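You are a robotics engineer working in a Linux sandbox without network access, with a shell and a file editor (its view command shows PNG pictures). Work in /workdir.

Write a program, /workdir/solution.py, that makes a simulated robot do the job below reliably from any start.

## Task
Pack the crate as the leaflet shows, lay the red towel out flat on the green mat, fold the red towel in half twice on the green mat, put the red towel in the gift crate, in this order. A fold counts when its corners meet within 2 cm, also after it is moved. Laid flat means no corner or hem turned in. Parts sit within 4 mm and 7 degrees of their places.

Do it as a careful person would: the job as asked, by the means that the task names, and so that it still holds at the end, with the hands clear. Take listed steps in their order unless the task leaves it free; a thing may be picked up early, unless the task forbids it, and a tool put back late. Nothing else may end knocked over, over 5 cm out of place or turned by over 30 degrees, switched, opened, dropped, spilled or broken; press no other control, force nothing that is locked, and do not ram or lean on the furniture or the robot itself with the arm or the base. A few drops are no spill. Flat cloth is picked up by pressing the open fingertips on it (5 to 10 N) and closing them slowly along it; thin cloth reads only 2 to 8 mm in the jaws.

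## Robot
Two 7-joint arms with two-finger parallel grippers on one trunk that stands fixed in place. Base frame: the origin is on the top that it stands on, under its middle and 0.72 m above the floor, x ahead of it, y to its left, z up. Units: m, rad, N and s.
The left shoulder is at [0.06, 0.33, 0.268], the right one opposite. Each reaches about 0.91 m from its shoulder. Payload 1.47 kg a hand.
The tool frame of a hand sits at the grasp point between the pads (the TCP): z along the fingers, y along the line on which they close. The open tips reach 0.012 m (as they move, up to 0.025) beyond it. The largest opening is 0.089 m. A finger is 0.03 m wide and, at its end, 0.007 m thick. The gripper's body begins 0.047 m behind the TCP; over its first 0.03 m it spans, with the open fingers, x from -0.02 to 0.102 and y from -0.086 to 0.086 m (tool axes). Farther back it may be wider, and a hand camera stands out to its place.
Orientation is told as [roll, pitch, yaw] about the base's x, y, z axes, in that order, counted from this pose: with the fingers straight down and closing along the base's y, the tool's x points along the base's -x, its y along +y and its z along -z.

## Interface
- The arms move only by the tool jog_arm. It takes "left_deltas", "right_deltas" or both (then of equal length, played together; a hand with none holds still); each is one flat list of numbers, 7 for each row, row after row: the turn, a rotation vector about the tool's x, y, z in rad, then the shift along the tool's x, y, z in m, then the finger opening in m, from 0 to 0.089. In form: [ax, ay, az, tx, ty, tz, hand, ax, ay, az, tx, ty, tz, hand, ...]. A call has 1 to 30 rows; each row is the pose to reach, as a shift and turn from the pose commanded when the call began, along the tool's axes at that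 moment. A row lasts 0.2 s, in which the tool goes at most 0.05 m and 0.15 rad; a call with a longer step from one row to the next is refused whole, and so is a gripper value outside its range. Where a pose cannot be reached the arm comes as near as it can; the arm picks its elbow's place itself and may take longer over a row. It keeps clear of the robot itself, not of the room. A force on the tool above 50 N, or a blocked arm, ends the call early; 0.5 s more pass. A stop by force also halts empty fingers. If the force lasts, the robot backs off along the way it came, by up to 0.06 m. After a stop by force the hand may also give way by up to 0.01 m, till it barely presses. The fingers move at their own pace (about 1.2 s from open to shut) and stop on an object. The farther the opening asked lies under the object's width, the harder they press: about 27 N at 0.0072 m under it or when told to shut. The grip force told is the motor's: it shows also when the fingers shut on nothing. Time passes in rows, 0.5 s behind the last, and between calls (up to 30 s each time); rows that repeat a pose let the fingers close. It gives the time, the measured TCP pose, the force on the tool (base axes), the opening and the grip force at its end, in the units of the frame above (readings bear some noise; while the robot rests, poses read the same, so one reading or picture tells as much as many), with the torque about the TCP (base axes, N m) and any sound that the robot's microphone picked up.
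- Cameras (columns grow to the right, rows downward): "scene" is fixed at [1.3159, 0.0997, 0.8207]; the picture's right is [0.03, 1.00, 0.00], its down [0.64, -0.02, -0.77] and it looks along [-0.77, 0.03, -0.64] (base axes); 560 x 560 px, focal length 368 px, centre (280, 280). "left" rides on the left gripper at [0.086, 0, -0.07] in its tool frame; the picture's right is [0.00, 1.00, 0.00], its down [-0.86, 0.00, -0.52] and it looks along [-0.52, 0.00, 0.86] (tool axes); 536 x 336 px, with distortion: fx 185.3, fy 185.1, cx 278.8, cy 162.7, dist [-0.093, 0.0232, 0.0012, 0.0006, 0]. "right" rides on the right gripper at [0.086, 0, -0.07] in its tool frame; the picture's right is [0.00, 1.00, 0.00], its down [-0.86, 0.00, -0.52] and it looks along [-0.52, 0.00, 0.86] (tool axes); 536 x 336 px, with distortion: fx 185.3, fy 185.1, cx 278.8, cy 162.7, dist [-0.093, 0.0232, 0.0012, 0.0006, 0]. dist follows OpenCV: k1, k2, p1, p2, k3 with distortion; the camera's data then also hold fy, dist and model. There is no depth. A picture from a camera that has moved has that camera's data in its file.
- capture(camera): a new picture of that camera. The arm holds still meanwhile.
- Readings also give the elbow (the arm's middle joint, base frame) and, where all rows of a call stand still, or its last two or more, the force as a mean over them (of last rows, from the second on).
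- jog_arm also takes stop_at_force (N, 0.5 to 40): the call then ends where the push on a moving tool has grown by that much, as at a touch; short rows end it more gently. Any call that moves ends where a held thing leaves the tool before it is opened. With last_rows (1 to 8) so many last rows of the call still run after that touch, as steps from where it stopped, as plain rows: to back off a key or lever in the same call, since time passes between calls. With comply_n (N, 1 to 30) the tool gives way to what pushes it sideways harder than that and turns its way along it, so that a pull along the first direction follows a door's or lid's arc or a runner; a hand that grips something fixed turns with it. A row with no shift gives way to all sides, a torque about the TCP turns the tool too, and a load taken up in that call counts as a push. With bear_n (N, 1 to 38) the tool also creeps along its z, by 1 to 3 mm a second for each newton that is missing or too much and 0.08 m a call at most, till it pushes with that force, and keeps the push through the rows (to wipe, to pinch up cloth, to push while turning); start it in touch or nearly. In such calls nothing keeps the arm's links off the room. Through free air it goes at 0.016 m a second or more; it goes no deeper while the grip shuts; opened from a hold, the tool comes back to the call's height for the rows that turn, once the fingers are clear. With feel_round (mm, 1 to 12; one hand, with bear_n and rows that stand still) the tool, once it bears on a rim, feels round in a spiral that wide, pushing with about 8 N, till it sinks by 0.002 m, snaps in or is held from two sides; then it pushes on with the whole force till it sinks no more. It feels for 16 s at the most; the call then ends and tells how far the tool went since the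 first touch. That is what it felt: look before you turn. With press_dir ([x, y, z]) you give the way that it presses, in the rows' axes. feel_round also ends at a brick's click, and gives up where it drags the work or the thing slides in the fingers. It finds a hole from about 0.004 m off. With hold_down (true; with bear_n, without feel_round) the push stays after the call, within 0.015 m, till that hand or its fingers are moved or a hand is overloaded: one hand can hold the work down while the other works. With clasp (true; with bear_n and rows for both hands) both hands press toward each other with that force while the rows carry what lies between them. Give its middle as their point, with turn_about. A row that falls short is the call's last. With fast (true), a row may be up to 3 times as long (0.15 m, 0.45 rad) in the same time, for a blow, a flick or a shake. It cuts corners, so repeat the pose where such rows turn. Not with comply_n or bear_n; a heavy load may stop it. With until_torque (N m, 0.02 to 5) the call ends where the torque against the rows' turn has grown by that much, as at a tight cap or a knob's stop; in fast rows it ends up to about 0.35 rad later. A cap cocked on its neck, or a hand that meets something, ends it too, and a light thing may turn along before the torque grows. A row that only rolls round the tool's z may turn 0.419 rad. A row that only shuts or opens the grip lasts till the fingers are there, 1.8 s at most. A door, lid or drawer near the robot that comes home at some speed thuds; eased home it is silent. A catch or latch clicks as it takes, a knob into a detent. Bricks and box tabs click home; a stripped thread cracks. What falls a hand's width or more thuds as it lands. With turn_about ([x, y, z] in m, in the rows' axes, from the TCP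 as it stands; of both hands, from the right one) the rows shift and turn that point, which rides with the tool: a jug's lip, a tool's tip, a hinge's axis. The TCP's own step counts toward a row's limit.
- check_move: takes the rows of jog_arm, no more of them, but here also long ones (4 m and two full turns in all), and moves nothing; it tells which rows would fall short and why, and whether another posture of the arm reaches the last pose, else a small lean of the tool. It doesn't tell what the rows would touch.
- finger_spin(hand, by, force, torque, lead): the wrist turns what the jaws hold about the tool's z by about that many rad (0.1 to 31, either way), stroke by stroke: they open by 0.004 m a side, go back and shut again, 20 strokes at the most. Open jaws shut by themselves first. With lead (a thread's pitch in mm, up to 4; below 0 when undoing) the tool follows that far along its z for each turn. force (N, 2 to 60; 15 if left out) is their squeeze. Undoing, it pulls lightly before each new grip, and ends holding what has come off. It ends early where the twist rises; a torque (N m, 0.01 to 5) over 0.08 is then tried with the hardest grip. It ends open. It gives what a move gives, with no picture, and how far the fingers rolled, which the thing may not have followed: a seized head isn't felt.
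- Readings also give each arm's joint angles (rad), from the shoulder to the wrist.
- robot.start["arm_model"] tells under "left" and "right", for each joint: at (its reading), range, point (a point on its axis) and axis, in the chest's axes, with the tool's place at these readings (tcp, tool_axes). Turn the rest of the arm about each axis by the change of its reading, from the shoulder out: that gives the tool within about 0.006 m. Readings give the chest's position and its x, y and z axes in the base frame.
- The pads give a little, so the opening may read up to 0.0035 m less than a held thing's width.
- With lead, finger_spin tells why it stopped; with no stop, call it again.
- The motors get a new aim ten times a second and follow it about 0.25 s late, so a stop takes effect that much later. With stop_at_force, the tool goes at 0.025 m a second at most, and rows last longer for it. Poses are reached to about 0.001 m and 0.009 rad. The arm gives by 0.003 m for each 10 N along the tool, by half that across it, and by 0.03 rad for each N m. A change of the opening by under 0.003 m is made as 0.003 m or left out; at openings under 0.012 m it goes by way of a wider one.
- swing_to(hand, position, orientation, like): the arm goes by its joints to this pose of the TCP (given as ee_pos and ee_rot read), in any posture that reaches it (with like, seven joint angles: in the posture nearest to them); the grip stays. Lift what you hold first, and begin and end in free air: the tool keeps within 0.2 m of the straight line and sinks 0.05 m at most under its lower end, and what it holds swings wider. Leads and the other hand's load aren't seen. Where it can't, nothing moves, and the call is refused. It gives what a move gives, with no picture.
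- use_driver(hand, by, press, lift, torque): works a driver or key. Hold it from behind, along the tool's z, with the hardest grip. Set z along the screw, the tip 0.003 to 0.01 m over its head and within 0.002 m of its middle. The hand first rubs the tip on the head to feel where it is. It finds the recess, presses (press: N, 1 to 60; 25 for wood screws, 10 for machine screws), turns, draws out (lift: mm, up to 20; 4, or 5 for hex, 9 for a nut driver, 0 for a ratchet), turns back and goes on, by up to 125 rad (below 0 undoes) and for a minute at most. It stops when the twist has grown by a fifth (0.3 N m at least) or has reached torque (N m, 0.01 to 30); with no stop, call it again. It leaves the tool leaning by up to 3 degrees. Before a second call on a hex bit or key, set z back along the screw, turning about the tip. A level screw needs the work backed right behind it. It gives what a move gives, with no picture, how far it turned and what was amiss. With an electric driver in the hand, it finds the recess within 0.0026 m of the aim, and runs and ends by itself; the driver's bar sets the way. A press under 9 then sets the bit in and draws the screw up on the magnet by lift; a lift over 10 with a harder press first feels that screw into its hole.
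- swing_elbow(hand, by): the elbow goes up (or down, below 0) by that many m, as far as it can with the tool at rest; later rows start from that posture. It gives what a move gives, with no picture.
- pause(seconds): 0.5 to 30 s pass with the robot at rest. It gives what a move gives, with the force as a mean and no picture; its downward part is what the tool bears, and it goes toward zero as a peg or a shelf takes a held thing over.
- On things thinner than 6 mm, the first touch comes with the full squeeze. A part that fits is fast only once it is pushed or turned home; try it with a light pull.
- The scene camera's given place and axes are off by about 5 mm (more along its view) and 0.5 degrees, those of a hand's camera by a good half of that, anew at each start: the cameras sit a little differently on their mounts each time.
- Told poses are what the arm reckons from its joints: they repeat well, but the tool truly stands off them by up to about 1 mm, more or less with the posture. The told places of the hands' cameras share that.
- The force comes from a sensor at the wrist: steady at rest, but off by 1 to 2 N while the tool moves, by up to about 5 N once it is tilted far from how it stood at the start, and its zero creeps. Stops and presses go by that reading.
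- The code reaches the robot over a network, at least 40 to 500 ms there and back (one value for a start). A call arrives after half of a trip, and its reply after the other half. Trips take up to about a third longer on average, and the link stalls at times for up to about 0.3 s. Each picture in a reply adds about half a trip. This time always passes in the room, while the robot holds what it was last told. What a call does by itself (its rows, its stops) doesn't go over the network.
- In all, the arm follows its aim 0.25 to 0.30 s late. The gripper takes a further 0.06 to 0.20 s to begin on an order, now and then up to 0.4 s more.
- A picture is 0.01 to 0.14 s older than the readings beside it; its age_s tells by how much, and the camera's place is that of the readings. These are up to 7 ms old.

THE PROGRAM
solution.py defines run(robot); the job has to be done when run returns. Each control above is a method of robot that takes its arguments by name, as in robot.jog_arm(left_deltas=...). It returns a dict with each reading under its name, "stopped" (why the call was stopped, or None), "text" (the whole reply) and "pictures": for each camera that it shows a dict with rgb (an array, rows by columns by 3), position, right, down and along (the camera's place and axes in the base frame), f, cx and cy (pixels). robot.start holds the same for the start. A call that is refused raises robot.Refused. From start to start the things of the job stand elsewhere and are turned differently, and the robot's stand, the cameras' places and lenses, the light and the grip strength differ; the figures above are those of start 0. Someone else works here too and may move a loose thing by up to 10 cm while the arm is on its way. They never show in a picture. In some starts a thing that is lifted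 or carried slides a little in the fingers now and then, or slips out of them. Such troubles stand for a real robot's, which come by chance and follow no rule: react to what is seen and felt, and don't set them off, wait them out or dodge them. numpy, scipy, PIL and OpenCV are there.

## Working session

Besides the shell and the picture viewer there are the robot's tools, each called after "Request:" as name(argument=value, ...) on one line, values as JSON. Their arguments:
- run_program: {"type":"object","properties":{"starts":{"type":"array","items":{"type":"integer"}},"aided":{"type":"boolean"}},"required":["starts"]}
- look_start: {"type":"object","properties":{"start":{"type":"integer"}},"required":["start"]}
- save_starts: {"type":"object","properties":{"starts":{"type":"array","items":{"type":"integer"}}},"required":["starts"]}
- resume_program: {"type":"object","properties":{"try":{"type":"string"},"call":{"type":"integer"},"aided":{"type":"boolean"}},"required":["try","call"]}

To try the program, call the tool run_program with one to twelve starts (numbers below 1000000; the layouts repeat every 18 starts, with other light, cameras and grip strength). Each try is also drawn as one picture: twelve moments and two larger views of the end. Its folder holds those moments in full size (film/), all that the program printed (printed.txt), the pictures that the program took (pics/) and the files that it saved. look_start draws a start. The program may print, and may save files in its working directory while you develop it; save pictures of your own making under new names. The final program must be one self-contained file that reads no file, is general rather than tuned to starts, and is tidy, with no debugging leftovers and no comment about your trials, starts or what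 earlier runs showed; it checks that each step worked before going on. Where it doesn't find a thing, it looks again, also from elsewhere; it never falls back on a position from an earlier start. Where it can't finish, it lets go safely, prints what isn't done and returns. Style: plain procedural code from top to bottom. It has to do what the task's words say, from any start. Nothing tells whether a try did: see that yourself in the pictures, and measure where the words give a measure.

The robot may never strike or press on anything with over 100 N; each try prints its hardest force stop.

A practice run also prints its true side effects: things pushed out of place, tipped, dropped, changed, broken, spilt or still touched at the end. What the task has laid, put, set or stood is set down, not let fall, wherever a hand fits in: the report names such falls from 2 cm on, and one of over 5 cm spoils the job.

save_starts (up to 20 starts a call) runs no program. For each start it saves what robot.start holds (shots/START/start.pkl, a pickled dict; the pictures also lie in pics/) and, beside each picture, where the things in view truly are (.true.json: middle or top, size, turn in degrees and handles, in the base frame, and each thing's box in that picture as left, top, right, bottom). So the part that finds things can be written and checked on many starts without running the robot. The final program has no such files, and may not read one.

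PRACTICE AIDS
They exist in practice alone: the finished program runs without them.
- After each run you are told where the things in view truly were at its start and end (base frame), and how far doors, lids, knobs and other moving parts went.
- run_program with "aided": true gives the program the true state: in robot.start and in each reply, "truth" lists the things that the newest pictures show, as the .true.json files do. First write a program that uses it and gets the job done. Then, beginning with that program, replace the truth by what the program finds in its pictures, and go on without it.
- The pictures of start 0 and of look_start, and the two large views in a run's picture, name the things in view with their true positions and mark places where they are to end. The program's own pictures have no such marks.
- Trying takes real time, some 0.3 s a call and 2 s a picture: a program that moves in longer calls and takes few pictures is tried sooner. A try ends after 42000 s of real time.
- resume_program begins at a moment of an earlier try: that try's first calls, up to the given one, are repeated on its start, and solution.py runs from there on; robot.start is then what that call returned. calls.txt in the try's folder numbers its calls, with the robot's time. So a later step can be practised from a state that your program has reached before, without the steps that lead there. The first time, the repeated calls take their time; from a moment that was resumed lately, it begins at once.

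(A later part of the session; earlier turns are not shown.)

```bash
cd /workdir && sed -n 330,630p src/d_pack.py
```

```text
    if not stands_in_place(name):
        raise Trouble(f"the {name} does not stand in its place")


# ---------------------------------------------------------------- tins

CLEAR_RIM = 0.62      # how clearly the rim of an upright tin's lid shows at least


def tin_grip(hand, name):
    """A yaw and lean that reach a tin and keep the open fingers off its neighbours."""
    place = at_height(state["places"][name], state["feet"][name] + TINS[name][1] - TIN_GRIP_DEPTH)
    others = [at_height(other, place[2]) for key, other in state["places"].items() if key != name]

    def cost(grip):
        tips = [place + side * 0.05 * along(grip[0] + np.pi / 2) for side in (-1, 1)]
        room = min([0.075] + [norm(tip - other) for tip in tips for other in others])
        return grip[1] + 0.1 * wrist_turn(hand, place, grip[0]) - 40 * room

    grips = [(bearing_of(hand, place) + np.pi + aside, lean) for aside in np.radians(np.arange(-90, 91, 15))
             for lean in (0.0, 0.2, 0.4, 0.6) if distance_of(hand, place) < 0.7 + 0.27 * lean * np.cos(aside)]
    for yaw, lean in sorted(grips, key=cost)[:12]:
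        if can_reach(hand, place, leaning(yaw, lean)):
            return yaw, lean
    raise Trouble(f"the {name} is out of reach")


def refine_tin(pictures, name, guess, foot):
    """Where a tin stands near a guess, by the rim of its lid, and how clearly that rim shows there."""
    spokes = np.array([along(angle) for angle in 2 * HALF_TURN])
    for reach, cell in ((0.036, 0.0015), (0.002, 0.00025)):
        middles = grid(guess, reach, cell).reshape(-1, 1, 3) + (foot + SIZES[name][2]) * UP
        shown, seen = 0.0, 2.0
        for picture in pictures:
            layers = np.dstack([picture["rgb"], picture["free"], coloured(picture, PART_COLOURS[name])])
            lid, inner, outer = (sample(layers, project(picture, middles + (TIN_WIDTH / 2 + gap) * spokes))
                                 for gap in (-0.004, -0.0012, 0.0012))
            step = np.linalg.norm(ndimage.uniform_filter1d((inner - outer)[..., :3], 5, axis=1, mode="wrap"), axis=-1)
            shown = shown + (step / (step + 8) * outer[..., 3]).sum(1) * np.minimum(2 * lid[..., 4].mean(1), 1)
            seen = seen + outer[..., 3].sum(1)
        guess = middles[np.argmax(shown / seen), 0, :2]
    return guess, np.max(shown / seen)


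def take_tin(hand, name):
    """Takes a tin near its top; gives the lean of the hand."""
    yaw, lean = tin_grip(hand, name)
    axes, place, foot = leaning(yaw, lean), state["places"][name], state["feet"][name]
    top = foot + SIZES[name][2]
    travel(hand, at_height(place, top) - 0.07 * axes[:, 2], axes, width=OPEN)
    place, share = refine_tin([look(hand)], name, place, foot)
    note(name, place, round(share, 2), round(yaw, 2), lean, part(name))
    if share < CLEAR_RIM:
        raise Trouble(f"the {name} is not where it was")
    grip = at_height(place, top - TIN_GRIP_DEPTH)
    move(hand, grip - 0.04 * axes[:, 2], width=0.075)
    if move(hand, grip, step=0.005, stop_at_force=3.0):
        if norm(pose(hand)[0] - grip) > 0.01:
            raise Trouble(f"the fingers met something at the {name}")
        rise(hand, aim(hand)[0][2] + 0.006)
    grip_part(hand, name, TIN_WIDTH)
    return lean


def put_tin(name, lean):
    """Sets a tin into its cell; if it does not stand in the middle, takes it by its top and shifts it."""
    z = FLOOR + SIZES[name][2] - TIN_GRIP_DEPTH
    look_at_crate(lambda: upright_pose("left", name, place_in_crate(name), z + 0.075, lean))
    move("left", at_height(place_in_crate(name), z + 0.068))
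    descend("left", z - 0.004, 3.0, step=0.003)
    note(name, "down", round(pose("left")[0][2] - z, 4))
    if pose("left")[0][2] > z + 0.025:
        raise Trouble(f"the {name} did not go into its cell")
    for _ in range(3):
        set_fingers("left", TIN_WIDTH + 0.006)
        move("left", at_height(aim("left")[0], z + 0.07), step=0.02)
        picture = follow_crate() or look("left")
        goal = place_in_crate(name)
        seen, share = refine_tin([picture], name, goal, FLOOR)
        note("check", name, (seen - goal[:2]) * 1e3, round(share, 2), part(name))
        if share < CLEAR_RIM:
            break
        if norm(seen - goal[:2]) < 0.0028:
            return
        move("left", at_height(seen, z + 0.04), width=0.066)
        descend("left", DIVIDER_TOP + 0.025 + 0.015 * lean, 3.0, step=0.003)
        grip_part("left", name, TIN_WIDTH)
        move("left", at_height(goal, aim("left")[0][2] + 0.002), step=0.002)
        descend("left", aim("left")[0][2] - 0.004, 3.0, step=0.001)
    raise Trouble(f"the {name} does not stand in its place")


# ---------------------------------------------------------------- a part that has been moved or has fallen

def hand_for(name, place):
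    """The left hand packs; the right one fetches what is too far from it."""
    too_far = distance_of("left", place) > max(0.8 if name in TINS else 0.69, distance_of("right", place))
    return "right" if too_far else "left"


def locate(name, last_seen):
    """Looks for a part round the place where it was last; gives its middle and its axes."""
    twins = [other for other in SIZES if other != name and PART_COLOURS[other] == PART_COLOURS[name]]
    around = last_seen
    for number in range(6):
        hand = hand_for(name, around)
        park(OTHER[hand])
        pictures = views_over(hand, around)
        for picture, twin in product(pictures, twins):
            picture["free"] &= ~pixels_of(picture, part_outline(twin, state["feet"][twin]), state["places"][twin])
        score, middle, axes = spot_pose(pictures, name, around, 0.3 if name in TINS else 0.16)
        note("located", middle, axes[2], part(name))
        if name in TINS and abs(axes[2, 2]) > 0.9:
            place, rim = refine_tin(pictures, name, middle, MAT_TOP)
            note("rim", place, round(rim, 2))
            if rim > CLEAR_RIM:
                return at_height(place, MAT_TOP + SIZES[name][2] / 2), np.eye(3)
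        if score > 0.4 and norm((middle - around)[:2]) < 0.08:
            return middle, right_way_round(pictures, name, middle, axes)
        around = middle if score > 0.3 and number % 2 == 0 else last_seen + 0.1 * along(2.1 * number)
    raise Trouble(f"the {name} was not found")


def in_frame(frame, place, axes):
    return frame[0] + frame[1] @ place, frame[1] @ axes


def grips_from_above(name, up):
    """The width to grip, and the grips in a part's own frame, when its axis up points upward.

    A board that lies flat is taken by its edges. A part that does not stand keeps its top free.
    """
    size, flat = SIZES[name], up[1] != 0
    across = np.eye(3)[1 if not flat else 2 if name in DIVIDERS else 0]
    depth = 0.0065 if flat else 0.04 if name in TINS and up[0] else 0.027
    asides = [(0.017 - size[2] / 2) * (1 - up[2]) * UP + x * up[2] * along(0)
              for x in ([0.0, 0.03, -0.03] if "long" in name else [0.0])]
    if across[2]:
        offsets = [0.022, 0.05, 0.085] if "long" in name else [0.022]
        asides = [side * x * along(0) for side in (1, -1) for x in offsets]
    back = size @ abs(up) / 2 - depth + tip_length(size @ across)
    return size @ across, [(aside + back * up, np.c_[np.cross(up, side * across), side * across, -up])
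                           for aside in asides for side in (1, -1)]


def meetings(giver, name, grip):
    """The poses of both hands, leaning toward each other, in which the other one takes a part by its top."""
    up = -grip[1][:, 2]
    aside = np.sign(grip[0][0]) * min(abs(grip[0][0]) - 0.047, 0) * abs(up[1])
    top = np.array([aside, 0, SIZES[name][2] / 2 - GRIP_DEPTH])
    for slant, yaw in product((0.0, 0.3, 0.6, 0.9), (0.0, np.pi)):
        toward = JOINT_SENSE[giver] * way(np.cos(slant), np.sin(slant))
        a, b = unit(UP - toward), unit(UP + toward)
        frame = on_mat(-0.08, 0, 0.15), np.c_[a, b, np.cross(a, b)] @ [up, UP, np.cross(up, UP)]
        if tool_axes(yaw)[:, 0] @ up < 0.5:
            yield [(giver, *in_frame(frame, *grip)), (OTHER[giver], *in_frame(frame, top, tool_axes(yaw)))]


def strain(hand, place, axes):
    """Grows as a pose takes the wrist toward its stop, or the arm toward the ends of its reach."""
    wrist = place - WRIST * axes[:, 2]
    turned, stretched = wrist_turn(hand, wrist, yaw_and_lean(axes)[0]), wrist_reach(hand, place, axes) - 0.45
    return (turned / 2.6) ** 6 + (stretched / 0.23) ** 6


def times_tried(place):
    return sum(norm((place - tried)[:2]) < 0.015 for tried in state["tried"])


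def slide_clear(hand, middle):
    """Draws a board that lies flat toward open ground, with the fingertips on it."""
    goals = at_height(shifted(state["crate"], 0, BAY_Y), 0), on_mat(-0.1, -0.1)
    goal = min(goals, key=lambda spot: norm(spot - middle))
    travel(hand, middle + 0.075 * UP, aim(hand)[1], aim(hand)[0][2] + 0.02)
    set_fingers(hand, 0.008)
    descend(hand, middle[2], 3.0, step=0.003)
    move(hand, aim(hand)[0] + 0.03 * unit(at_height(goal - middle, 0)), step=0.003, bear_n=3.0)


def pick_up(hand, name, frame):
    """Picks up a part that leans or lies; gives the hand that holds it by its top in the end."""
    index = np.argmax([*abs(frame[1][2, :2]), frame[1][2, 2]])
    width, grips = grips_from_above(name, np.sign(frame[1][2, index]) * np.eye(3)[index])
    plans = [[(hand, *in_frame(frame, *grip)), *meeting]
             for grip in grips for meeting in ([[]] if index == 2 else meetings(hand, name, grip))]
    plans.sort(key=lambda plan: sum(strain(*step) for step in plan) + 3 * times_tried(plan[0][1]))
    for idle in (hand, OTHER[hand]):
        park(idle)
    plan = next((plan for plan in plans[:10] if all(can_reach(*step) for step in plan)), None)
    if plan is None:
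        raise Trouble(f"the {name} lies out of reach")
    _, place, axes = plan[0]
    note("plan", index, [(mm(step[1]), round(strain(*step), 2)) for step in plan])
    state["tried"].append(place)
    growth = (tip_length(width) - tip_length(width + 0.014) + 0.0003) * axes[:, 2]
    travel(hand, place - 0.04 * axes[:, 2], axes, width=width + 0.014)
    move(hand, place + growth, step=0.002, stop_at_force=3.0)
    note("short by", (place + growth - pose(hand)[0]) @ axes[:, 2], part(name))
    if (place + growth - pose(hand)[0]) @ axes[:, 2] > (0.012, 0.006, 0.018)[index]:
        if index == 1:
            slide_clear(hand, frame[0])
        raise Trouble(f"the fingers met something at the {name}")
    move(hand, aim(hand)[0] - growth)
    grip_part(hand, name, width)
    return hand if index == 2 else hand_over(name, *plan[1:])


def hand_over(name, giving, taking):
    taker, place, axes = taking
    travel(*giving)
    stand_by(taker)
    travel(taker, place - 0.07 * axes[:, 2], axes, 0.0, SIZES[name][1] + 0.024)
    move(taker, place, step=0.005, stop_at_force=5.0)
    note("meeting", part(name), pose(taker)[0] - place)
    if norm(pose(taker)[0] - place) > 0.01:
        raise Trouble(f"the {name} could not be handed over")
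    grip_part(taker, name, SIZES[name][1])
    release(OTHER[taker])
    return taker


def free_hands(name):
    """Draws the hands back after a trouble, sets down what they hold, and tells where the part was last."""
    busy = sorted(HANDS, key=lambda hand: aim(hand)[0][2])
    last_seen = aim(busy[0])[0]
    holder = next((hand for hand in busy if any(holds_part(hand, width) for width in SIZES[name])), None)
    for hand in busy:
        if hand != holder and aim(hand)[0][2] < SAFE_HEIGHT - 0.05:
            release(hand)
    if holder is None:
        return last_seen
    lean = norm(yaw_and_lean(aim(holder)[1])[1])
    return stand_aside(holder, name, lean if name in TINS and lean < 0.7 else 0.0)


def find_standing(name, last_seen):
    """Finds a part anew and, if it does not stand upright, stands it up."""
    for _ in range(3):
        frame = middle, axes = locate(name, last_seen)
        if axes[2, 2] > 0.996:
            state["places"][name] = np.r_[middle[:2], heading(axes[:, 0])]
            state["feet"][name] = middle[2] - SIZES[name][2] / 2
            return
        last_seen = stand_aside(pick_up(hand_for(name, middle), name, frame), name)
    raise Trouble(f"the {name} could not be stood up")


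# ---------------------------------------------------------------- packing the crate

def pack_part(name):
    place, goal = state["places"][name], place_in_crate(name)
    if norm(np.r_[(place - goal)[:2], state["feet"][name] - SEATS[name]]) < 0.003:
        return
    if hand_for(name, place) == "right":
        park("left")
        if name in BOARDS:
            take_board("right", name, state["mat"])
        find_standing(name, stand_aside("right", name, take_tin("right", name) if name in TINS else 0.0))
    park("right")
    if name in BOARDS:
        put_board(name, take_board("left", name, goal))
    else:
        put_tin(name, take_tin("left", name))


def pack_with_retries(name, last_seen=None):
    for tries_left in range(9, -1, -1):
        try:
            if last_seen is not None:
                find_standing(name, last_seen)
            pack_part(name)
            break
        except Trouble as trouble:
            note("TROUBLE", trouble)
            last_seen = free_hands(name)
            if not tries_left:
                raise
            print("Once more:", trouble)
    state["places"][name], state["feet"][name] = place_in_crate(name), SEATS[name]
    state["tried"] = []


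def find_parts(pictures):
    rack = find("rack with the dividers", spot_rack, pictures)[0]
    state["feet"] = {name: RACK_TOP if name in BOARDS else 0.0 for name in PLACES}
    for tin in TINS:
        state["places"][tin] = find(tin, lambda views: spot_tin(views, tin, (rack, 0.33)), pictures)
        note("found", tin, state["places"][tin])
    measure_boards(hand_for("long divider", rack), rack)


def pack_crate(pictures):
    """Puts the parts into the crate in the leaflet's order."""
    find_parts(pictures)
    for name in PLACES:
        pack_with_retries(name)
    state["places"] = {}
```

```bash
cd /workdir && cat src/a_motion.py src/g_run.py
```

```text
"""Packs the gift crate, lays the towel flat, folds it twice and puts it into the crate."""
from itertools import product

import cv2
import numpy as np
from scipy import ndimage
from scipy.optimize import least_squares
from scipy.spatial.transform import Rotation
from scipy.special import expit

UP = np.array([0.0, 0.0, 1.0])
DOWN_POSE = np.diag([-1.0, 1.0, -1.0])      # tool axes at roll = pitch = yaw = 0
CAMERA_AT = np.array([0.086, 0.0, -0.07])   # hand camera, in the tool frame
HANDS = ("left", "right")
OTHER = {"left": "right", "right": "left"}
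SHOULDER = {"left": np.array([0.06, 0.33, 0.268]), "right": np.array([0.06, -0.33, 0.268])}
JOINT_SENSE = {"left": -1, "right": 1}     # the arms mirror each other
OPEN = 0.089
WRIST = 0.247          # how far the wrist lies behind the grasp point
CARRY_HEIGHT = 0.19    # of a hand that takes a part over the others
SAFE_HEIGHT = 0.34     # of a hand that passes over the leaflet

state = {}      # the robot, its last readings, the openings asked and what was found so far


class Trouble(Exception):
    """A step could not be finished."""


# ---------------------------------------------------------------- geometry

def turn(vector):
    return cv2.Rodrigues(np.asarray(vector, float))[0]


def turn_between(a, b):
    """Rotation vector, in base axes, that takes the axes a to the axes b."""
    return Rotation.from_matrix(b @ a.T).as_rotvec()


def along(angle):
    return np.array([np.cos(angle), np.sin(angle), 0.0])


def heading(vector):
    return np.arctan2(vector[1], vector[0])


def norm(vector):
    return float(np.linalg.norm(vector))


def unit(vector):
    return vector / max(norm(vector), 1e-9)


def wrap(angle, period=2 * np.pi):
    return (angle + period / 2) % period - period / 2


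def at_height(point, z):
    return np.array([point[0], point[1], z])


def tool_axes(yaw, lean=(0, 0, 0)):
    """Fingers down at that yaw, then tipped toward the level vector lean by its length."""
    return turn(np.cross(lean, UP)) @ turn(yaw * UP) @ DOWN_POSE


def yaw_and_lean(axes):
    fingers = axes[:, 2]
    lean = unit(at_height(fingers, 0)) * np.arccos(np.clip(-fingers[2], -1, 1))
    return heading(-(turn(np.cross(UP, lean)) @ axes)[:, 0]), lean


# ---------------------------------------------------------------- moving the arms

def pose(hand):
    now = state["now"]
    axes = Rotation.from_euler("xyz", now[hand + "_ee_rot"]).as_matrix() @ DOWN_POSE
    return np.array(now[hand + "_ee_pos"]), axes


def aim(hand):
    return state["aim"].get(hand) or pose(hand)


def opening(hand):
    return state["now"][hand + "_gripper_width"]


def grip_force(hand):
    return state["now"][hand + "_grip_force"]


def force(hand):
    return np.array(state["now"][hand + "_force"])


def wrench(hand):
    return np.array([state["now"][hand + "_force"], state["now"][hand + "_ft_torque"]])


def tip_length(width):
    """How far the fingertips reach beyond the grasp point at an opening."""
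    return np.interp(width, [0.015, 0.03, 0.045, 0.06, 0.075, OPEN], [0.025, 0.0247, 0.0235, 0.0212, 0.0172, 0.012])


def bearing_of(hand, place):
    return heading(place[:2] - SHOULDER[hand][:2])


def distance_of(hand, place):
    return norm(place[:2] - SHOULDER[hand][:2])


def wrist_reach(hand, place, axes):
    return norm(place - WRIST * axes[:, 2] - SHOULDER[hand])


def cramped(hand, place, axes):
    """Whether a pose brings the wrist so near the shoulder that the elbow has to swing down."""
    return wrist_reach(hand, place, axes) < 0.2


def deltas(hand, rows):
    """Rows of (place, axes, opening) in the form that the arm takes; turns may pass half a round."""
    (here, axes), flat, last = aim(hand), [], np.zeros(3)
    for place, row_axes, width in rows:
        twist = axes.T @ turn_between(axes, row_axes)
        last = min(twist, twist - 2 * np.pi * unit(twist), key=lambda other: norm(other - last))
        flat += [*last, *(axes.T @ (place - here)), width]
    return {hand + "_deltas": [float(value) for value in flat]}


def play(paths, **options):
    """Runs rows of (place, axes[, opening]) for one or both hands; tells whether it was stopped."""
    if any(cramped(hand, *row[:2]) and not cramped(hand, *aim(hand)) for hand in paths for row in paths[hand]):
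        raise Trouble("a hand would come too near its own base")
    count = max(len(rows) for rows in paths.values())
    for first in range(0, count, 30):
        orders = {}
        for hand, rows in paths.items():
            part = []
            for row in (rows + rows[-1:] * count)[first:min(first + 30, count)]:
                if len(row) > 2:
                    state["asked"][hand] = row[2]
                part.append((*row[:2], state["asked"][hand]))
            orders.update(deltas(hand, part))
            state["aim"][hand] = part[-1][:2]
        state["now"] = state["robot"].jog_arm(**orders, **options)
        for hand in paths:
            follow_aim(hand, bool(state["now"]["stopped"] or "bear_n" in options))
        if state["now"]["stopped"] or "out of reach" in state["now"]["text"]:
            return True
    return False


def follow_aim(hand, lost):
    """Keeps track of the commanded pose, which the readings only show in coarse steps."""
    (place, axes), (true_place, true_axes) = aim(hand), pose(hand)
    shift, twist = true_place - place, turn_between(axes, true_axes)
    lost = lost or norm(shift) > 0.01 or norm(twist) > 0.06
    share = 1.0 if lost else 0.2 if norm(force(hand)) < 1.5 else 0.0
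    state["aim"][hand] = place + share * shift, turn(share * twist) @ axes


def line(start, end, step=0.04, count=None):
    shift, twist = end[0] - start[0], turn_between(start[1], end[1])
    count = count or int(max(norm(shift) / step, norm(twist) / 0.13)) + 1
    return [(start[0] + shift * k / count, turn(twist * k / count) @ start[1])
            for k in range(1, count + 1)]


def polar(hand, place, axes):
    """A pose about the shoulder. The yaw is counted so that the last joint never meets its stop."""
    out = place - SHOULDER[hand]
    bearing = heading(out)
    yaw, lean = yaw_and_lean(axes)
    return np.r_[norm(out[:2]), bearing, place[2], (yaw - bearing) % (2 * np.pi),
                 (turn(-bearing * UP) @ lean)[:2]]


def arc(hand, start, end, straight=False):
    """Rows that lead round the arm's own base; with straight, they leave the line only where the base is near."""
    a, b = polar(hand, *start), polar(hand, *end)
    wrist = np.pi - JOINT_SENSE[hand] * state["now"][hand + "_joint angles"][6]
    a[3] = wrist + wrap(a[3] - wrist)
    for count in range(1, 300):
        rows = []
        for k in range(count + 1):
            reach, bearing, z, yaw, lean_x, lean_y = a + (b - a) * k / count
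            if straight:
                chord = start[0] + (end[0] - start[0]) * k / count
                reach, bearing = max(distance_of(hand, chord), min(reach, 0.28)), bearing_of(hand, chord)
            rows.append((at_height(SHOULDER[hand] + reach * along(bearing), z),
                         tool_axes(yaw + bearing, turn(bearing * UP) @ [lean_x, lean_y, 0])))
        if all(norm(q[0] - p[0]) < 0.04 and norm(turn_between(p[1], q[1])) < 0.13
               for p, q in zip(rows, rows[1:])):
            return rows[1:]


def move(hand, place, axes=None, width=None, step=0.04, **options):
    if width is not None:
        state["asked"][hand] = width
    start = aim(hand)
    return play({hand: line(start, (place, start[1] if axes is None else axes), step)}, **options)


def drawn_in(hand, place, axes, most=0.7):
    """A pose, drawn toward the base if the arm would else be stretched."""
    while wrist_reach(hand, place, axes) > most and distance_of(hand, place) > 0.3:
        place = place - 0.01 * along(bearing_of(hand, place))
    return place, axes


def raised(hand, place, axes, height):
    return drawn_in(hand, at_height(place, max(height, place[2])), axes, max(0.66, wrist_reach(hand, place, axes)))


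def travel(hand, place, axes, height=None, width=None):
    """Up to a clear height, round the base, and down to the place. A part is carried over the table."""
    if width is not None:
        state["asked"][hand] = width
    mend_posture(hand)
    start = aim(hand)
    if height is None:
        height = max(CARRY_HEIGHT, start[0][2])
    lifted, above = raised(hand, *start, height), raised(hand, place, axes, height)
    rows = line(start, lifted) if height > start[0][2] + 0.002 else []
    rows += arc(hand, lifted, above, straight=bool(state["places"]) and grip_force(hand) > 5)
    rows += line(above, (place, axes)) if above[0][2] > place[2] + 0.002 else []
    if play({hand: rows}):
        raise Trouble(state["now"]["stopped"] or f"the {hand} arm does not reach that far")
    raise_elbow(hand)


def descend(hand, z, touch, step=0.005):
    """Straight down to z, or till the push has grown by touch; tells whether it met something."""
    place, axes = aim(hand)
    touched = move(hand, at_height(place, z), step=step, stop_at_force=touch)
    if touched:
        place, axes = line((place, axes), pose(hand), count=2)[0]
        state["aim"][hand] = at_height(place, pose(hand)[0][2]), axes
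    return touched


def rise(hand, z):
    move(hand, at_height(aim(hand)[0], max(z, aim(hand)[0][2])))


def set_fingers(hand, width):
    play({hand: [(*aim(hand), width)]})


def can_reach(hand, place, axes):
    rows = arc(hand, aim(hand), (at_height(place, max(place[2], 0.15)), axes))
    rows = rows[::-1][::len(rows) // 10 + 1][::-1] + [(place, axes)]
    orders = deltas(hand, [(*row, state["asked"][hand]) for row in rows])
    return "short" not in state["robot"].check_move(**orders)["text"]


def wrist_turn(hand, place, yaw):
    """How far a yaw at that place turns the wrist from the middle of its range."""
    return abs(wrap(yaw - bearing_of(hand, place) - np.pi))


def raise_elbow(hand):
    """Brings an elbow that has swung out sideways back over the line from shoulder to wrist."""
    place, axes = pose(hand)
    sideways = np.cross(UP, unit(at_height(place - WRIST * axes[:, 2] - SHOULDER[hand], 0)))
    if abs((np.array(state["now"][hand + "_elbow"]) - SHOULDER[hand]) @ sideways) > 0.06:
        state["now"] = state["robot"].swing_elbow(hand=hand, by=0.3)
        follow_aim(hand, True)


def mend_posture(hand):
    """Turns back an upper arm that has swung round its shoulder: from there the elbow would sink."""
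    if abs(state["now"][hand + "_joint angles"][2]) < np.pi / 2:
        return
    out = at_height(aim(hand)[0] - SHOULDER[hand], 0)
    rise(hand, 0.2)
    move(hand, aim(hand)[0] + max(0.0, 0.34 - norm(out)) * unit(out))
    now, joints = state["now"], state["now"][hand + "_joint angles"]
    like = [float(JOINT_SENSE[hand] * heading(out)), 0.0, 0.0, joints[3], 0.0, joints[5], joints[6]]
    try:
        state["now"] = state["robot"].swing_to(hand=hand, position=list(now[hand + "_ee_pos"]),
                                               orientation=list(now[hand + "_ee_rot"]), like=like)
    except state["robot"].Refused:
        return
    follow_aim(hand, True)
# ---------------------------------------------------------------- the job

ATTEMPTS = 6


def put_towel_away():
    for attempt in range(ATTEMPTS):
        try:
            if attempt:
                put_down()
                take_back()
            view = lay_out()
            note("FLAT", corners())
            fold_once(*view)
            fold_again()
            stow()
            note("STOWED")
            return
        except (Trouble, state["robot"].Refused) as trouble:
            note("TROUBLE", trouble, corners())
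            print("With the towel:", trouble)
    raise Trouble("the towel did not come to lie folded in the crate")


def withdraw():
    """Sets down what the hands still hold, opens them and takes them out of the way."""
    for hand in HANDS[::-1]:
        try:
            if grip_force(hand) > 5:
                descend(hand, 0.04, 3.0)
                set_fingers(hand, min(opening(hand) + 0.025, OPEN))
            rise(hand, CARRY_HEIGHT)
            clear_away(hand)
        except (Trouble, state["robot"].Refused) as trouble:
            print(f"The {hand} hand stays where it is: {trouble}.")


def run(robot):
    state.update(robot=robot, now=robot.start, aim={}, asked=dict.fromkeys(HANDS, OPEN),
                 mount={hand: np.zeros(6) for hand in HANDS}, gains={hand: np.ones(3) for hand in HANDS},
                 places={}, feet={}, tried=[], chance=np.random.default_rng(0))
    undone = "packing the crate, and spreading, folding and packing the towel"
    try:
        pack_crate(survey(robot.start))
        note("PACKED")
        undone = "spreading, folding and packing the towel"
        put_towel_away()
    except (Trouble, robot.Refused) as trouble:
        print(f"Not done: {undone} ({trouble}).")
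    withdraw()
```

```bash
cd /workdir && cat src/b_vision.py src/c_things.py
```

```text
# ---------------------------------------------------------------- pictures

# Each colour: its range of hue in degrees and of saturation, and weights on red, green and blue
# that make it stand out from the table.
COLOURS = {
    "wood": ((24, 44), (0.36, 1.0), (1.0, 0.0, 0.0)),
    "green": ((100, 175), (0.12, 1.0), (-1.0, 1.0, 0.0)),
    "blue": ((190, 240), (0.1, 1.0), (-1.0, 0.0, 1.0)),
    "yellow": ((38, 66), (0.48, 1.0), (0.0, 1.0, -1.2)),
    "pink": ((320, 364), (0.11, 0.6), (1.0, -1.0, 0.0)),
    "purple": ((240, 310), (0.1, 1.0), (0.0, -1.0, 1.0)),
    "white": ((25, 120), (0.0, 0.32), (0.0, 0.0, 0.7)),
    "red": ((342, 376), (0.45, 1.0), (1.0, -1.0, 0.0)),
    "heart": ((345, 372), (0.35, 1.0), (1.0, -1.0, 0.0)),
}


def prepared(picture, hand):
    rgb = (np.asarray(picture["rgb"]) * state["gains"][hand]).astype(np.float32)
    hsv = cv2.cvtColor(cv2.GaussianBlur(rgb, (0, 0), 0.7) / 255, cv2.COLOR_RGB2HSV)
    washed_out = (np.asarray(picture["rgb"])[..., 0] > 250) & ((abs(hsv[..., 0] - 60) < 15) | (hsv[..., 1] < 0.1))
    hsv[washed_out] = hsv[washed_out] * [0, 1.35, 1] + [43, 0, 0]
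    fingers = (hsv[..., 2] < 0.27) & (hsv[..., 1] * hsv[..., 2] < 0.075)
    fingers[:172] = False
    fingers[274:] = True
    fingers = cv2.morphologyEx(fingers.astype(np.uint8), cv2.MORPH_OPEN, np.ones((3, 3)))
    return {"hand": hand, "raw": picture, "rgb": rgb, "hsv": hsv,
            "free": cv2.dilate(fingers, np.ones((7, 7))) == 0,
            "told": (np.array(picture["position"]),
                     np.array([picture["right"], picture["down"], picture["along"]]).T),
            "focal": np.array([picture["f"], picture.get("fy", picture["f"])]),
            "centre": np.array([picture["cx"], picture["cy"]]), "dist": np.array(picture["dist"])}


def look(hand):
    return prepared(state["robot"].capture(camera=hand)["pictures"][hand], hand)


def viewpoint(eye, yaw, tilt):
    """The pose that puts the camera at eye, with the fingers tipped by tilt toward its side."""
    axes = tool_axes(yaw, -tilt * along(yaw))
    return eye - axes @ CAMERA_AT, axes


def camera(picture):
    """The camera's place and axes, corrected for how it really sits on its mount."""
    (place, axes), mount = picture["told"], state["mount"][picture["hand"]]
    return place + axes @ mount[:3], axes @ turn(mount[3:])


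def project(picture, points):
    place, axes = camera(picture)
    seen = (points - place) @ axes
    x, y = (seen[..., k] / np.maximum(seen[..., 2], 1e-3) for k in (0, 1))
    k1, k2, p1, p2, k3 = picture["dist"]
    r2 = x * x + y * y
    gain = 1 + r2 * (k1 + r2 * (k2 + r2 * k3))
    bent = np.stack([x * gain + 2 * p1 * x * y + p2 * (r2 + 2 * x * x),
                     y * gain + 2 * p2 * x * y + p1 * (r2 + 2 * y * y)], -1)
    return np.clip(picture["centre"] + picture["focal"] * bent, -5000, 5000)


def sample(image, pixels, border=cv2.BORDER_CONSTANT):
    flat = pixels.reshape(len(pixels), -1, 2).astype(np.float32)
    values = cv2.remap(image.astype(np.float32), flat, None, cv2.INTER_LINEAR, borderMode=border)
    return values.reshape(pixels.shape[:-1] + image.shape[2:])


def coloured(picture, colour):
    (low, high), (least, most), _ = COLOURS[colour]
    hue, saturation, value = np.moveaxis(picture["hsv"], -1, 0)
    return ((hue - low) % 360 < high - low) & (saturation > least) & (saturation <= most) & (value > 0.18)


def contrast(picture, colour):
    return picture["rgb"] @ np.array(COLOURS[colour][2], np.float32)


# ---------------------------------------------------------------- a rough search from above

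CELL = 0.005


def grid(centre, reach, cell=CELL):
    steps = np.arange(-reach, reach + cell / 2, cell)
    return np.stack([*np.meshgrid(centre[0] + steps, centre[1] + steps, indexing="ij"),
                     np.zeros((len(steps), len(steps)))], -1)


def votes(pictures, colour, heights, cells, ignore=None):
    """For each cell, the share of the views that show the colour at these heights above it."""
    hits, views = 0.0, 0.0
    for picture in pictures:
        free = picture["free"] & ~ignore(picture) if ignore else picture["free"]
        layers = np.dstack([coloured(picture, colour) & free, free])
        for z in heights:
            seen = sample(layers, project(picture, cells + z * UP))
            hits, views = hits + seen[..., 0], views + seen[..., 1]
    return hits / np.maximum(views, 1.3 * len(heights))


def search(layer, cells, size, yaws, count=1, margin=0.006):
    """The best (score, [x, y, yaw]) of a rectangle, or of a disc, that is full inside and empty around."""
    offsets = grid((0, 0), norm(size) / 2 + 0.035)
    scores = []
    for yaw in yaws:
        local = offsets @ turn(yaw * UP)
        beyond = (np.max(np.abs(local[..., :2]) - np.array(size) / 2, -1) if len(size) == 2
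                  else np.linalg.norm(local, axis=-1) - size[0] / 2)
        inside, around = beyond < 0.002, (beyond > margin) & (beyond < margin + 0.014)
        kernels = [inside / inside.sum() - side / side.sum()
                   for side in (around & (local[..., 1] > 0), around & (local[..., 1] < 0))]
        scores.append(np.min([cv2.filter2D(layer.astype(float), -1, kernel) for kernel in kernels], 0))
    best, which = np.max(scores, 0), np.argmax(scores, 0)
    found = []
    for _ in range(count):
        index = np.unravel_index(np.argmax(best), best.shape)
        found.append((best[index], np.r_[cells[index][:2], yaws[which[index]]]))
        best[np.linalg.norm(cells - cells[index], axis=-1) < 0.045] = -1
    return found


# ---------------------------------------------------------------- fitting outlines to pictures

def edge(start, end, face, other, spacing, least=1):
    """Samples (point, half length, face normal, face normal) of the edge between two faces."""
    start, end = np.array(start, float), np.array(end, float)
    count = max(least, round(norm(end - start) / spacing))
    step = (end - start) / count
    return [(start + (k + 0.5) * step, 0.35 * step, face, other) for k in range(count)]


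def prism(corners, low, high, spacing):
    """The edges of an upright convex solid; its corners go round counter-clockwise."""
    corners = [at_height(corner, 0) for corner in corners]
    edges, least = [], 4 if len(corners) == 4 else 1
    for before, a, b in zip(corners[-1:] + corners, corners, corners[1:] + corners):
        side, last_side = unit(np.cross(b - a, UP)), unit(np.cross(a - before, UP))
        edges += edge(a + high * UP, b + high * UP, UP, side, spacing, least)
        edges += edge(a + low * UP, b + low * UP, -UP, side, spacing, least)
        edges += edge(a + low * UP, a + high * UP, side, last_side, spacing)
    return np.array(edges)


def rectangle(length, width):
    return [np.array([x * length, y * width]) / 2 for x, y in ((1, 1), (-1, 1), (-1, -1), (1, -1))]


def level_frame(place):
    return at_height(place, 0), turn(place[2] * UP)


def free_frame(values):
    return values[:3], turn(values[3:])


def find_edges(picture, outline, frame, colour, reach):
    """Which samples of the outline are in view and found, and where and across what they lie.

    An edge is where the colour falls off; with no colour given, it is any step in the picture.
    """
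    origin, axes = frame
    points, half, face, other = (outline[:, k] @ axes.T for k in range(4))
    points = points + origin
    sight = camera(picture)[0] - points
    on_outline = (((sight * face).sum(1) > 0) != ((sight * other).sum(1) > 0)) | (face == other).all(1)
    pixels = project(picture, points)
    tangent = project(picture, points + half) - pixels
    normal = tangent[:, ::-1] * [-1, 1] / (np.linalg.norm(tangent, axis=1, keepdims=True) + 1e-9)
    outward = project(picture, points + 1e-4 * (face + other)) - pixels
    normal *= np.sign((normal * outward).sum(1, keepdims=True))
    across = np.arange(-reach - 1.5, reach + 1.6, 0.25)
    patch = (pixels[:, None, None] + across[:, None, None] * normal[:, None, None]
             + np.linspace(-1, 1, 5)[:, None] * tangent[:, None, None])
    profile = sample(picture["rgb"], patch, cv2.BORDER_REPLICATE).mean(2)
    fall = -4 * ndimage.gaussian_filter1d(profile, 2.5, axis=1, order=1)
    fall = fall @ COLOURS[colour][2] if colour else 0.7 * np.linalg.norm(fall, axis=-1)
    peak = np.argmax(fall[:, 6:-6], 1) + 6
    a, b, c = (fall[np.arange(len(peak)), peak + k] for k in (-1, 0, 1))
    offset = across[peak] + 0.125 * np.clip((a - c) / np.minimum(a - 2 * b + c, -1e-6), -2, 2)
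    in_view = on_outline & (sample(picture["free"], pixels[:, None] + [[-3, -3], [3, 3]]).min(1) > 0.9)
    found = in_view & (b >= np.maximum(a, c)) & (b > 3.5)
    return in_view, found, pixels + offset[:, None] * normal, normal, np.minimum(b / 14, 1)


def fit(pictures, outline, colour, guess, reaches=(4, 2.5, 1.5), frame=level_frame, calibrate=False):
    """Moves a guess till the outline lies on the pictures' edges; also gives the share that does.

    With calibrate, the seat of the camera on its mount is found along with it.
    """
    hand, count = pictures[0]["hand"], len(guess)
    values = np.r_[guess, state["mount"][hand] if calibrate else []]
    stiffness = np.r_[([150.0] * max(2, count - 3) + [15.0] * 3)[:count], [100.0] * 3, [60.0] * 3][:len(values)]

    def misses(trial, edges, expected=None):
        if calibrate:
            state["mount"][hand] = trial[count:].copy()
        origin, axes = frame(trial[:count])
        gaps = [((project(picture, origin + outline[found, 0] @ axes.T) - pixels[found])
                 * normal[found]).sum(1) * (1 if expected is None else weight[found])
                for picture, (_, found, pixels, normal, weight) in zip(pictures, edges)]
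        return np.concatenate(gaps if expected is None else gaps + [(trial - expected) * stiffness])

    for reach in reaches:
        edges = [find_edges(picture, outline, frame(values[:count]), colour, reach)
                 for picture in pictures]
        expected = np.r_[values[:count], np.zeros(6)][:len(values)]
        values = least_squares(misses, values, args=(edges, expected), loss="soft_l1",
                               f_scale=0.15 * reach, x_scale=1e-3, max_nfev=12).x
        gaps = misses(values, edges)
    in_view = sum(seen[0].sum() for seen in edges)
    return values[:count], (np.abs(gaps) < 0.6 * reaches[-1]).sum() / max(in_view, 8)


def best_fit(pictures, outline, colour, guesses, reaches=(4, 2.5, 1.5)):
    return max((fit(pictures, outline, colour, guess, reaches) for guess in guesses),
               key=lambda result: result[1])
# ---------------------------------------------------------------- the things of the job

# The crate in its own frame: x across it, y from the back with the pocket to the front.
RIM, FLOOR, WALL = 0.0415, 0.005, 0.0056
HALF_WIDTH, HALF_DEPTH = 0.1178, 0.1347
GROOVE, RIB = 0.0054, 0.0058
SIDE_GROOVES_Y, BACK_GROOVES_X = -0.0557, 0.039
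POCKET_HALF_WIDTH, POCKET_Y = 0.0288, -0.1431
BAY_Y = 0.041           # the middle of the large compartment

MAT_SIZE, MAT_TOP, MAT_GREEN = (0.456, 0.346), 0.003, np.array([0.68, 1.0, 0.79])
RACK_TOP, BOARD_THICKNESS, TIN_WIDTH = 0.006, 0.004, 0.053

# Boards: colour, length and height. Tins: colour and height.
BOARDS = {"long divider": ("blue", 0.234, 0.05), "first short divider": ("yellow", 0.088, 0.05),
          "second short divider": ("yellow", 0.088, 0.05), "greeting board": ("white", 0.056, 0.085)}
DIVIDERS, DIVIDER_TOP = list(BOARDS)[:3], FLOOR + 0.05
TINS = {"tea tin": ("green", 0.070), "candle tin": ("pink", 0.062), "cocoa tin": ("purple", 0.066)}
PART_COLOURS = {name: data[0] for name, data in (BOARDS | TINS).items()}
SIZES = ({name: np.array([length, BOARD_THICKNESS, height]) for name, (_, length, height) in BOARDS.items()}
         | {name: np.array([TIN_WIDTH, TIN_WIDTH, height]) for name, (_, height) in TINS.items()})
SEATS = {name: 0.0215 if name == "greeting board" else FLOOR for name in SIZES}     # the heights of their feet

# Where the leaflet puts them: x, y and yaw in the crate's frame. A short divider's notch is ahead.
CELLS_X, CELLS_Y = 0.0794, -0.0963
PLACES = {"long divider": (0.0, SIDE_GROOVES_Y, 0.0),
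          "first short divider": (-BACK_GROOVES_X, -0.0899, np.pi / 2),
          "second short divider": (BACK_GROOVES_X, -0.0899, np.pi / 2),
          "tea tin": (CELLS_X, CELLS_Y, 0.0), "candle tin": (0.0, CELLS_Y, 0.0),
          "cocoa tin": (-CELLS_X, CELLS_Y, 0.0), "greeting board": (0.0, POCKET_Y, 0.0)}


def crate_outline():
    """The edges of the light top of the crate's walls, ribs and pocket."""
    edges = []

    def add(start, end, outward, spacing=0.018):
        outward = at_height(outward, 0)
        edges.extend(edge(at_height(start, RIM), at_height(end, RIM), outward, outward, spacing))

    x, y, groove_y = HALF_WIDTH, HALF_DEPTH, SIDE_GROOVES_Y
    for side in (-1, 1):
        add((side * x, 0.005 - y), (side * x, groove_y - 0.012), (-side, 0))
        add((side * x, groove_y + 0.012), (side * x, y - 0.005), (-side, 0))
        add((side * (x + WALL), -y), (side * (x + WALL), y), (side, 0))
        add((side * (x - 0.005), -y), (side * (BACK_GROOVES_X + 0.012), -y), (0, 1))
        add((side * x, -y - WALL), (side * (POCKET_HALF_WIDTH + 0.008), -y - WALL), (0, -1))
        add((side * POCKET_HALF_WIDTH, -y - WALL), (side * POCKET_HALF_WIDTH, -y - 2 * WALL), (-side, 0))
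        add((-POCKET_HALF_WIDTH, POCKET_Y + side * WALL / 2), (POCKET_HALF_WIDTH, POCKET_Y + side * WALL / 2),
            (0, -side), 0.01)
        for rib in (-1, 1):
            for off, facing in ((rib * GROOVE / 2, -rib), (rib * (GROOVE / 2 + RIB), rib)):
                add((side * x, groove_y + off), (side * (x - RIB), groove_y + off), (0, facing))
                add((side * BACK_GROOVES_X + off, -y), (side * BACK_GROOVES_X + off, RIB - y), (facing, 0))
    add((0.012 - BACK_GROOVES_X, -y), (BACK_GROOVES_X - 0.012, -y), (0, 1))
    add((0.005 - x, y), (x - 0.005, y), (0, -1))
    add((-x, y + WALL), (x, y + WALL), (0, 1))
    return np.array(edges)


def part_outline(name, foot):
    length, width, height = SIZES[name]
    if name in BOARDS:
        return prism(rectangle(length, width), foot, foot + height, 0.008)
    return prism([width / 2 * along(k * np.pi / 18) for k in range(36)], foot, foot + height, 0.012)


def edge_colour(name):
    """The tea tin and the greeting board may stand before their own colour: the mat's and the table's."""
    return None if name in ("tea tin", "greeting board") else PART_COLOURS[name]


def mat_outline():
    return prism(rectangle(*MAT_SIZE), 0.0, MAT_TOP, 0.02)


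def shifted(place, x, y, yaw=0.0):
    """A place (x, y, yaw) that is given in the frame of another."""
    return np.r_[(at_height(place, 0) + turn(place[2] * UP) @ [x, y, 0])[:2], place[2] + yaw]


def way(u, v):
    """A level vector: u along the mat toward the robot's left, v across it away from the robot."""
    return u * along(state["mat"][2]) + v * along(state["mat"][2] - np.pi / 2)


def on_mat(u, v, z=0.0):
    return at_height(state["mat"], MAT_TOP + z) + way(u, v)


def pixels_of(picture, outline, place):
    """The part of a picture that an upright convex solid covers."""
    origin, axes = level_frame(place)
    corners = cv2.convexHull(project(picture, origin + outline[:, 0] @ axes.T).astype(np.int32))
    mask = cv2.fillConvexPoly(np.zeros(picture["free"].shape, np.uint8), corners, 1)
    return cv2.dilate(mask, np.ones((7, 7))) > 0


def mat_pixels(picture):
    corners = [at_height(shifted(state["mat"], *corner), MAT_TOP) for corner in rectangle(*MAT_SIZE)]
    rim = [a + share * (b - a) for a, b in zip(corners, corners[1:] + corners) for share in np.arange(0, 1, 0.05)]
    mask = np.zeros(picture["free"].shape, np.uint8)
    cv2.fillPoly(mask, [project(picture, np.array(rim)).astype(np.int32)], 1)
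    return cv2.dilate(mask, np.ones((7, 7))) > 0


# ---------------------------------------------------------------- finding them

WORK_AREA = ((0.35, 0.05), 0.85)
HALF_TURN = np.radians(np.arange(0, 180, 3))


def spot_mat(pictures):
    cells = grid(*WORK_AREA)
    layer = votes(pictures, "green", [MAT_TOP], cells) + votes(pictures, "red", [MAT_TOP], cells)
    score, guess = search(layer, cells, MAT_SIZE, HALF_TURN)[0]
    return fit(pictures, mat_outline(), "green", guess, (6, 4, 3))[0] if score > 0.5 else None


def balance_colours(pictures):
    """Takes each camera's colour cast out of its pictures, with the mat's green as the measure."""
    for hand in HANDS:
        greens = [picture["rgb"][mat_pixels(picture) & coloured(picture, "green")]
                  for picture in pictures if picture["hand"] == hand]
        if sum(map(len, greens)) > 2000:
            green = np.median(np.concatenate(greens), 0)
            state["gains"][hand] = state["gains"][hand] * MAT_GREEN * green[1] / green
    return [prepared(picture["raw"], picture["hand"]) for picture in pictures]


def spot_crate(pictures, area=WORK_AREA):
    cells = grid(*area)
    size = (2 * (HALF_WIDTH + WALL), 2 * (HALF_DEPTH + WALL))
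    score, guess = search(votes(pictures, "wood", [RIM], cells), cells, size, HALF_TURN)[0]
    return guess if score > 0.3 else None


def spot_tin(pictures, name, area=WORK_AREA):
    colour, height = TINS[name]
    cells = grid(*area)
    layer = votes(pictures, colour, [height], cells, mat_pixels if colour == "green" else None)
    score, guess = search(layer, cells, (TIN_WIDTH,), [0.0])[0]
    return guess if score > 0.35 else None


def spot_boards(pictures, name, area=WORK_AREA, yaws=HALF_TURN, count=1):
    colour, length, height = BOARDS[name]
    cells = grid(*area)
    layer = votes(pictures, colour, RACK_TOP + height * np.array([0.4, 0.6, 0.8]), cells)
    found = search(layer, cells, (length, 0.01), yaws, count, margin=0.01)
    return [guess for score, guess in found if score > 0.2]


def spot_rack(pictures, area=WORK_AREA):
    """The rack's middle and the long divider's place, if that stands there with the short ones beside it."""
    for long in spot_boards(pictures, "long divider", area):
        shorts = spot_boards(pictures, "first short divider", (long, 0.2), [long[2]], 2)
        if shorts:
            return np.r_[(long[:2] + np.mean(shorts, 0)[:2]) / 2, long[2]], long
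    return None


# ---------------------------------------------------------------- finding a part that may lie any way

def telltale(picture, name):
    """The pixels that give a part away: its colour where that is not the mat's, or the greeting's heart."""
    if name == "greeting board":
        labels = ndimage.label(coloured(picture, "heart") & (picture["hsv"][..., 2] > 0.35))[0]
        return ndimage.maximum_filter((np.bincount(labels.ravel()) < 400)[labels], 5)
    pixels = coloured(picture, PART_COLOURS[name])
    mat = pixels & mat_pixels(picture)
    if name == "tea tin" and mat.any():
        tint = cv2.blur(picture["rgb"] / (picture["rgb"][..., 1:2] + 1), (3, 3))
        pixels &= ~mat | (np.linalg.norm(tint - np.median(tint[mat], 0), axis=-1) > 0.07)
    return ndimage.binary_opening(pixels, iterations=3 if name in TINS else 1)


def likeness(pictures, name, middles, axes, gap):
    """For each pose of a part: how much of its outline has its colour within and another one without."""
    length, width, height = SIZES[name]
    corners = rectangle(length, width) if name in BOARDS else [0.512 * width * along(k * np.pi / 6) for k in range(12)]
    outline = prism(corners, -height / 2, height / 2, 0.018)
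    outline[:, 1] = (outline[:, 2] + outline[:, 3]) * np.minimum(gap, 0.4 * SIZES[name])
    points, outward, face, other = np.einsum("nij,skj->knsi", axes, outline, optimize=True)
    points, rarity = points + middles[:, None], 0.8 if edge_colour(name) else 0.2
    total, count = 0.0, 0.05 * len(outline) * len(pictures)
    for picture in pictures:
        layers = np.dstack([picture["rgb"], coloured(picture, PART_COLOURS[name]), picture["free"]])
        inner, outer = (sample(layers, project(picture, points + side * outward)) for side in (-1, 1))
        sight = camera(picture)[0] - points
        seen = (((sight * face).sum(-1) > 0) != ((sight * other).sum(-1) > 0)) * inner[..., 4] * outer[..., 4]
        step = np.tanh(np.linalg.norm(inner[..., :3] - outer[..., :3], axis=-1) / 30)
        total = total + (seen * step * inner[..., 3] * (1 - rarity * outer[..., 3])).sum(1)
        count = count + seen.sum(1)
    return total / count


def spot_pose(pictures, name, around, reach):
    """The score, middle and axes of a part: the best of many poses are kept and varied, ever more finely."""
    chance = state["chance"]
    cells = np.concatenate([grid(around, reach, 0.006) + z * UP for z in np.arange(0.006, 0.06, 0.008)])
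    seen = sum(sample(np.dstack([telltale(picture, name) & picture["free"], picture["free"]]), project(picture, cells))
               for picture in pictures)
    odds = (seen[..., 0] / (seen[..., 1] + 0.5)).ravel().astype(float) ** 6 + 1e-12
    middles = chance.choice(cells.reshape(-1, 3), 8000, p=odds / odds.sum())
    axes = Rotation.random(len(middles), chance).as_matrix()
    swing = np.minimum(50, 3 / SIZES[name][[2, 0, 0]])
    for gap in np.geomspace(0.008, 0.002, 20):
        scores = likeness(pictures, name, middles, axes, gap) * (abs(middles[:, 2] - 0.035) < 0.04)
        best = np.argsort(-scores)[:int(16000 * gap)]
        parents = np.resize(best, 900)
        change = gap * chance.normal(size=(2, 900, 3)) * chance.random((900, 1))
        change[:, :len(best)] = 0.0
        middles = middles[parents] + change[0]
        axes = axes[parents] @ Rotation.from_rotvec(swing * change[1]).as_matrix()
    guess = np.r_[middles[0], turn_between(np.eye(3), axes[0])]
    values, share = fit(pictures, part_outline(name, -SIZES[name][2] / 2), edge_colour(name), guess, (3, 2), free_frame)
    note("spotted", name, round(scores.max(), 2), round(share, 2))
    return scores.max(), *free_frame(values)


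def marks(name):
    """Points, from a part's middle, at which its colour is missing: its label, slots, notch or writing."""
    if name in TINS:
        return np.array([at_height(TIN_WIDTH / 2 * along(k / 3), z) for k in range(19) for z in (-0.012, -0.018)])
    xs, zs = {"blue": ([-0.039, 0.039], [0.006, 0.012, 0.018]), "yellow": ([0.034], [-0.006, -0.012, -0.018]),
              "white": (np.arange(-0.016, 0.017, 0.002), np.arange(0.016, 0.034, 0.002))}[PART_COLOURS[name]]
    return np.array(list(product(xs, [0.0], zs)))


def right_way_round(pictures, name, middle, axes):
    """Of the axes that give the same outline, those that fit the part's marks. A tin's y is made level."""
    def colour_at_marks(way):
        return sum(sample(contrast(picture, PART_COLOURS[name]), project(picture, middle + marks(name) @ way.T)).sum()
                   for picture in pictures)

    if name in TINS:
        level = unit(np.cross(axes[:, 2], UP))
        axes = np.array([np.cross(level, axes[:, 2]), level, axes[:, 2]]).T
    ways = [axes * signs for signs in ([1, 1, 1], [-1, -1, 1], [1, -1, -1], [-1, 1, -1])]
    return min((way for way in ways if way[2, 2] > -0.85), key=colour_at_marks)
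```

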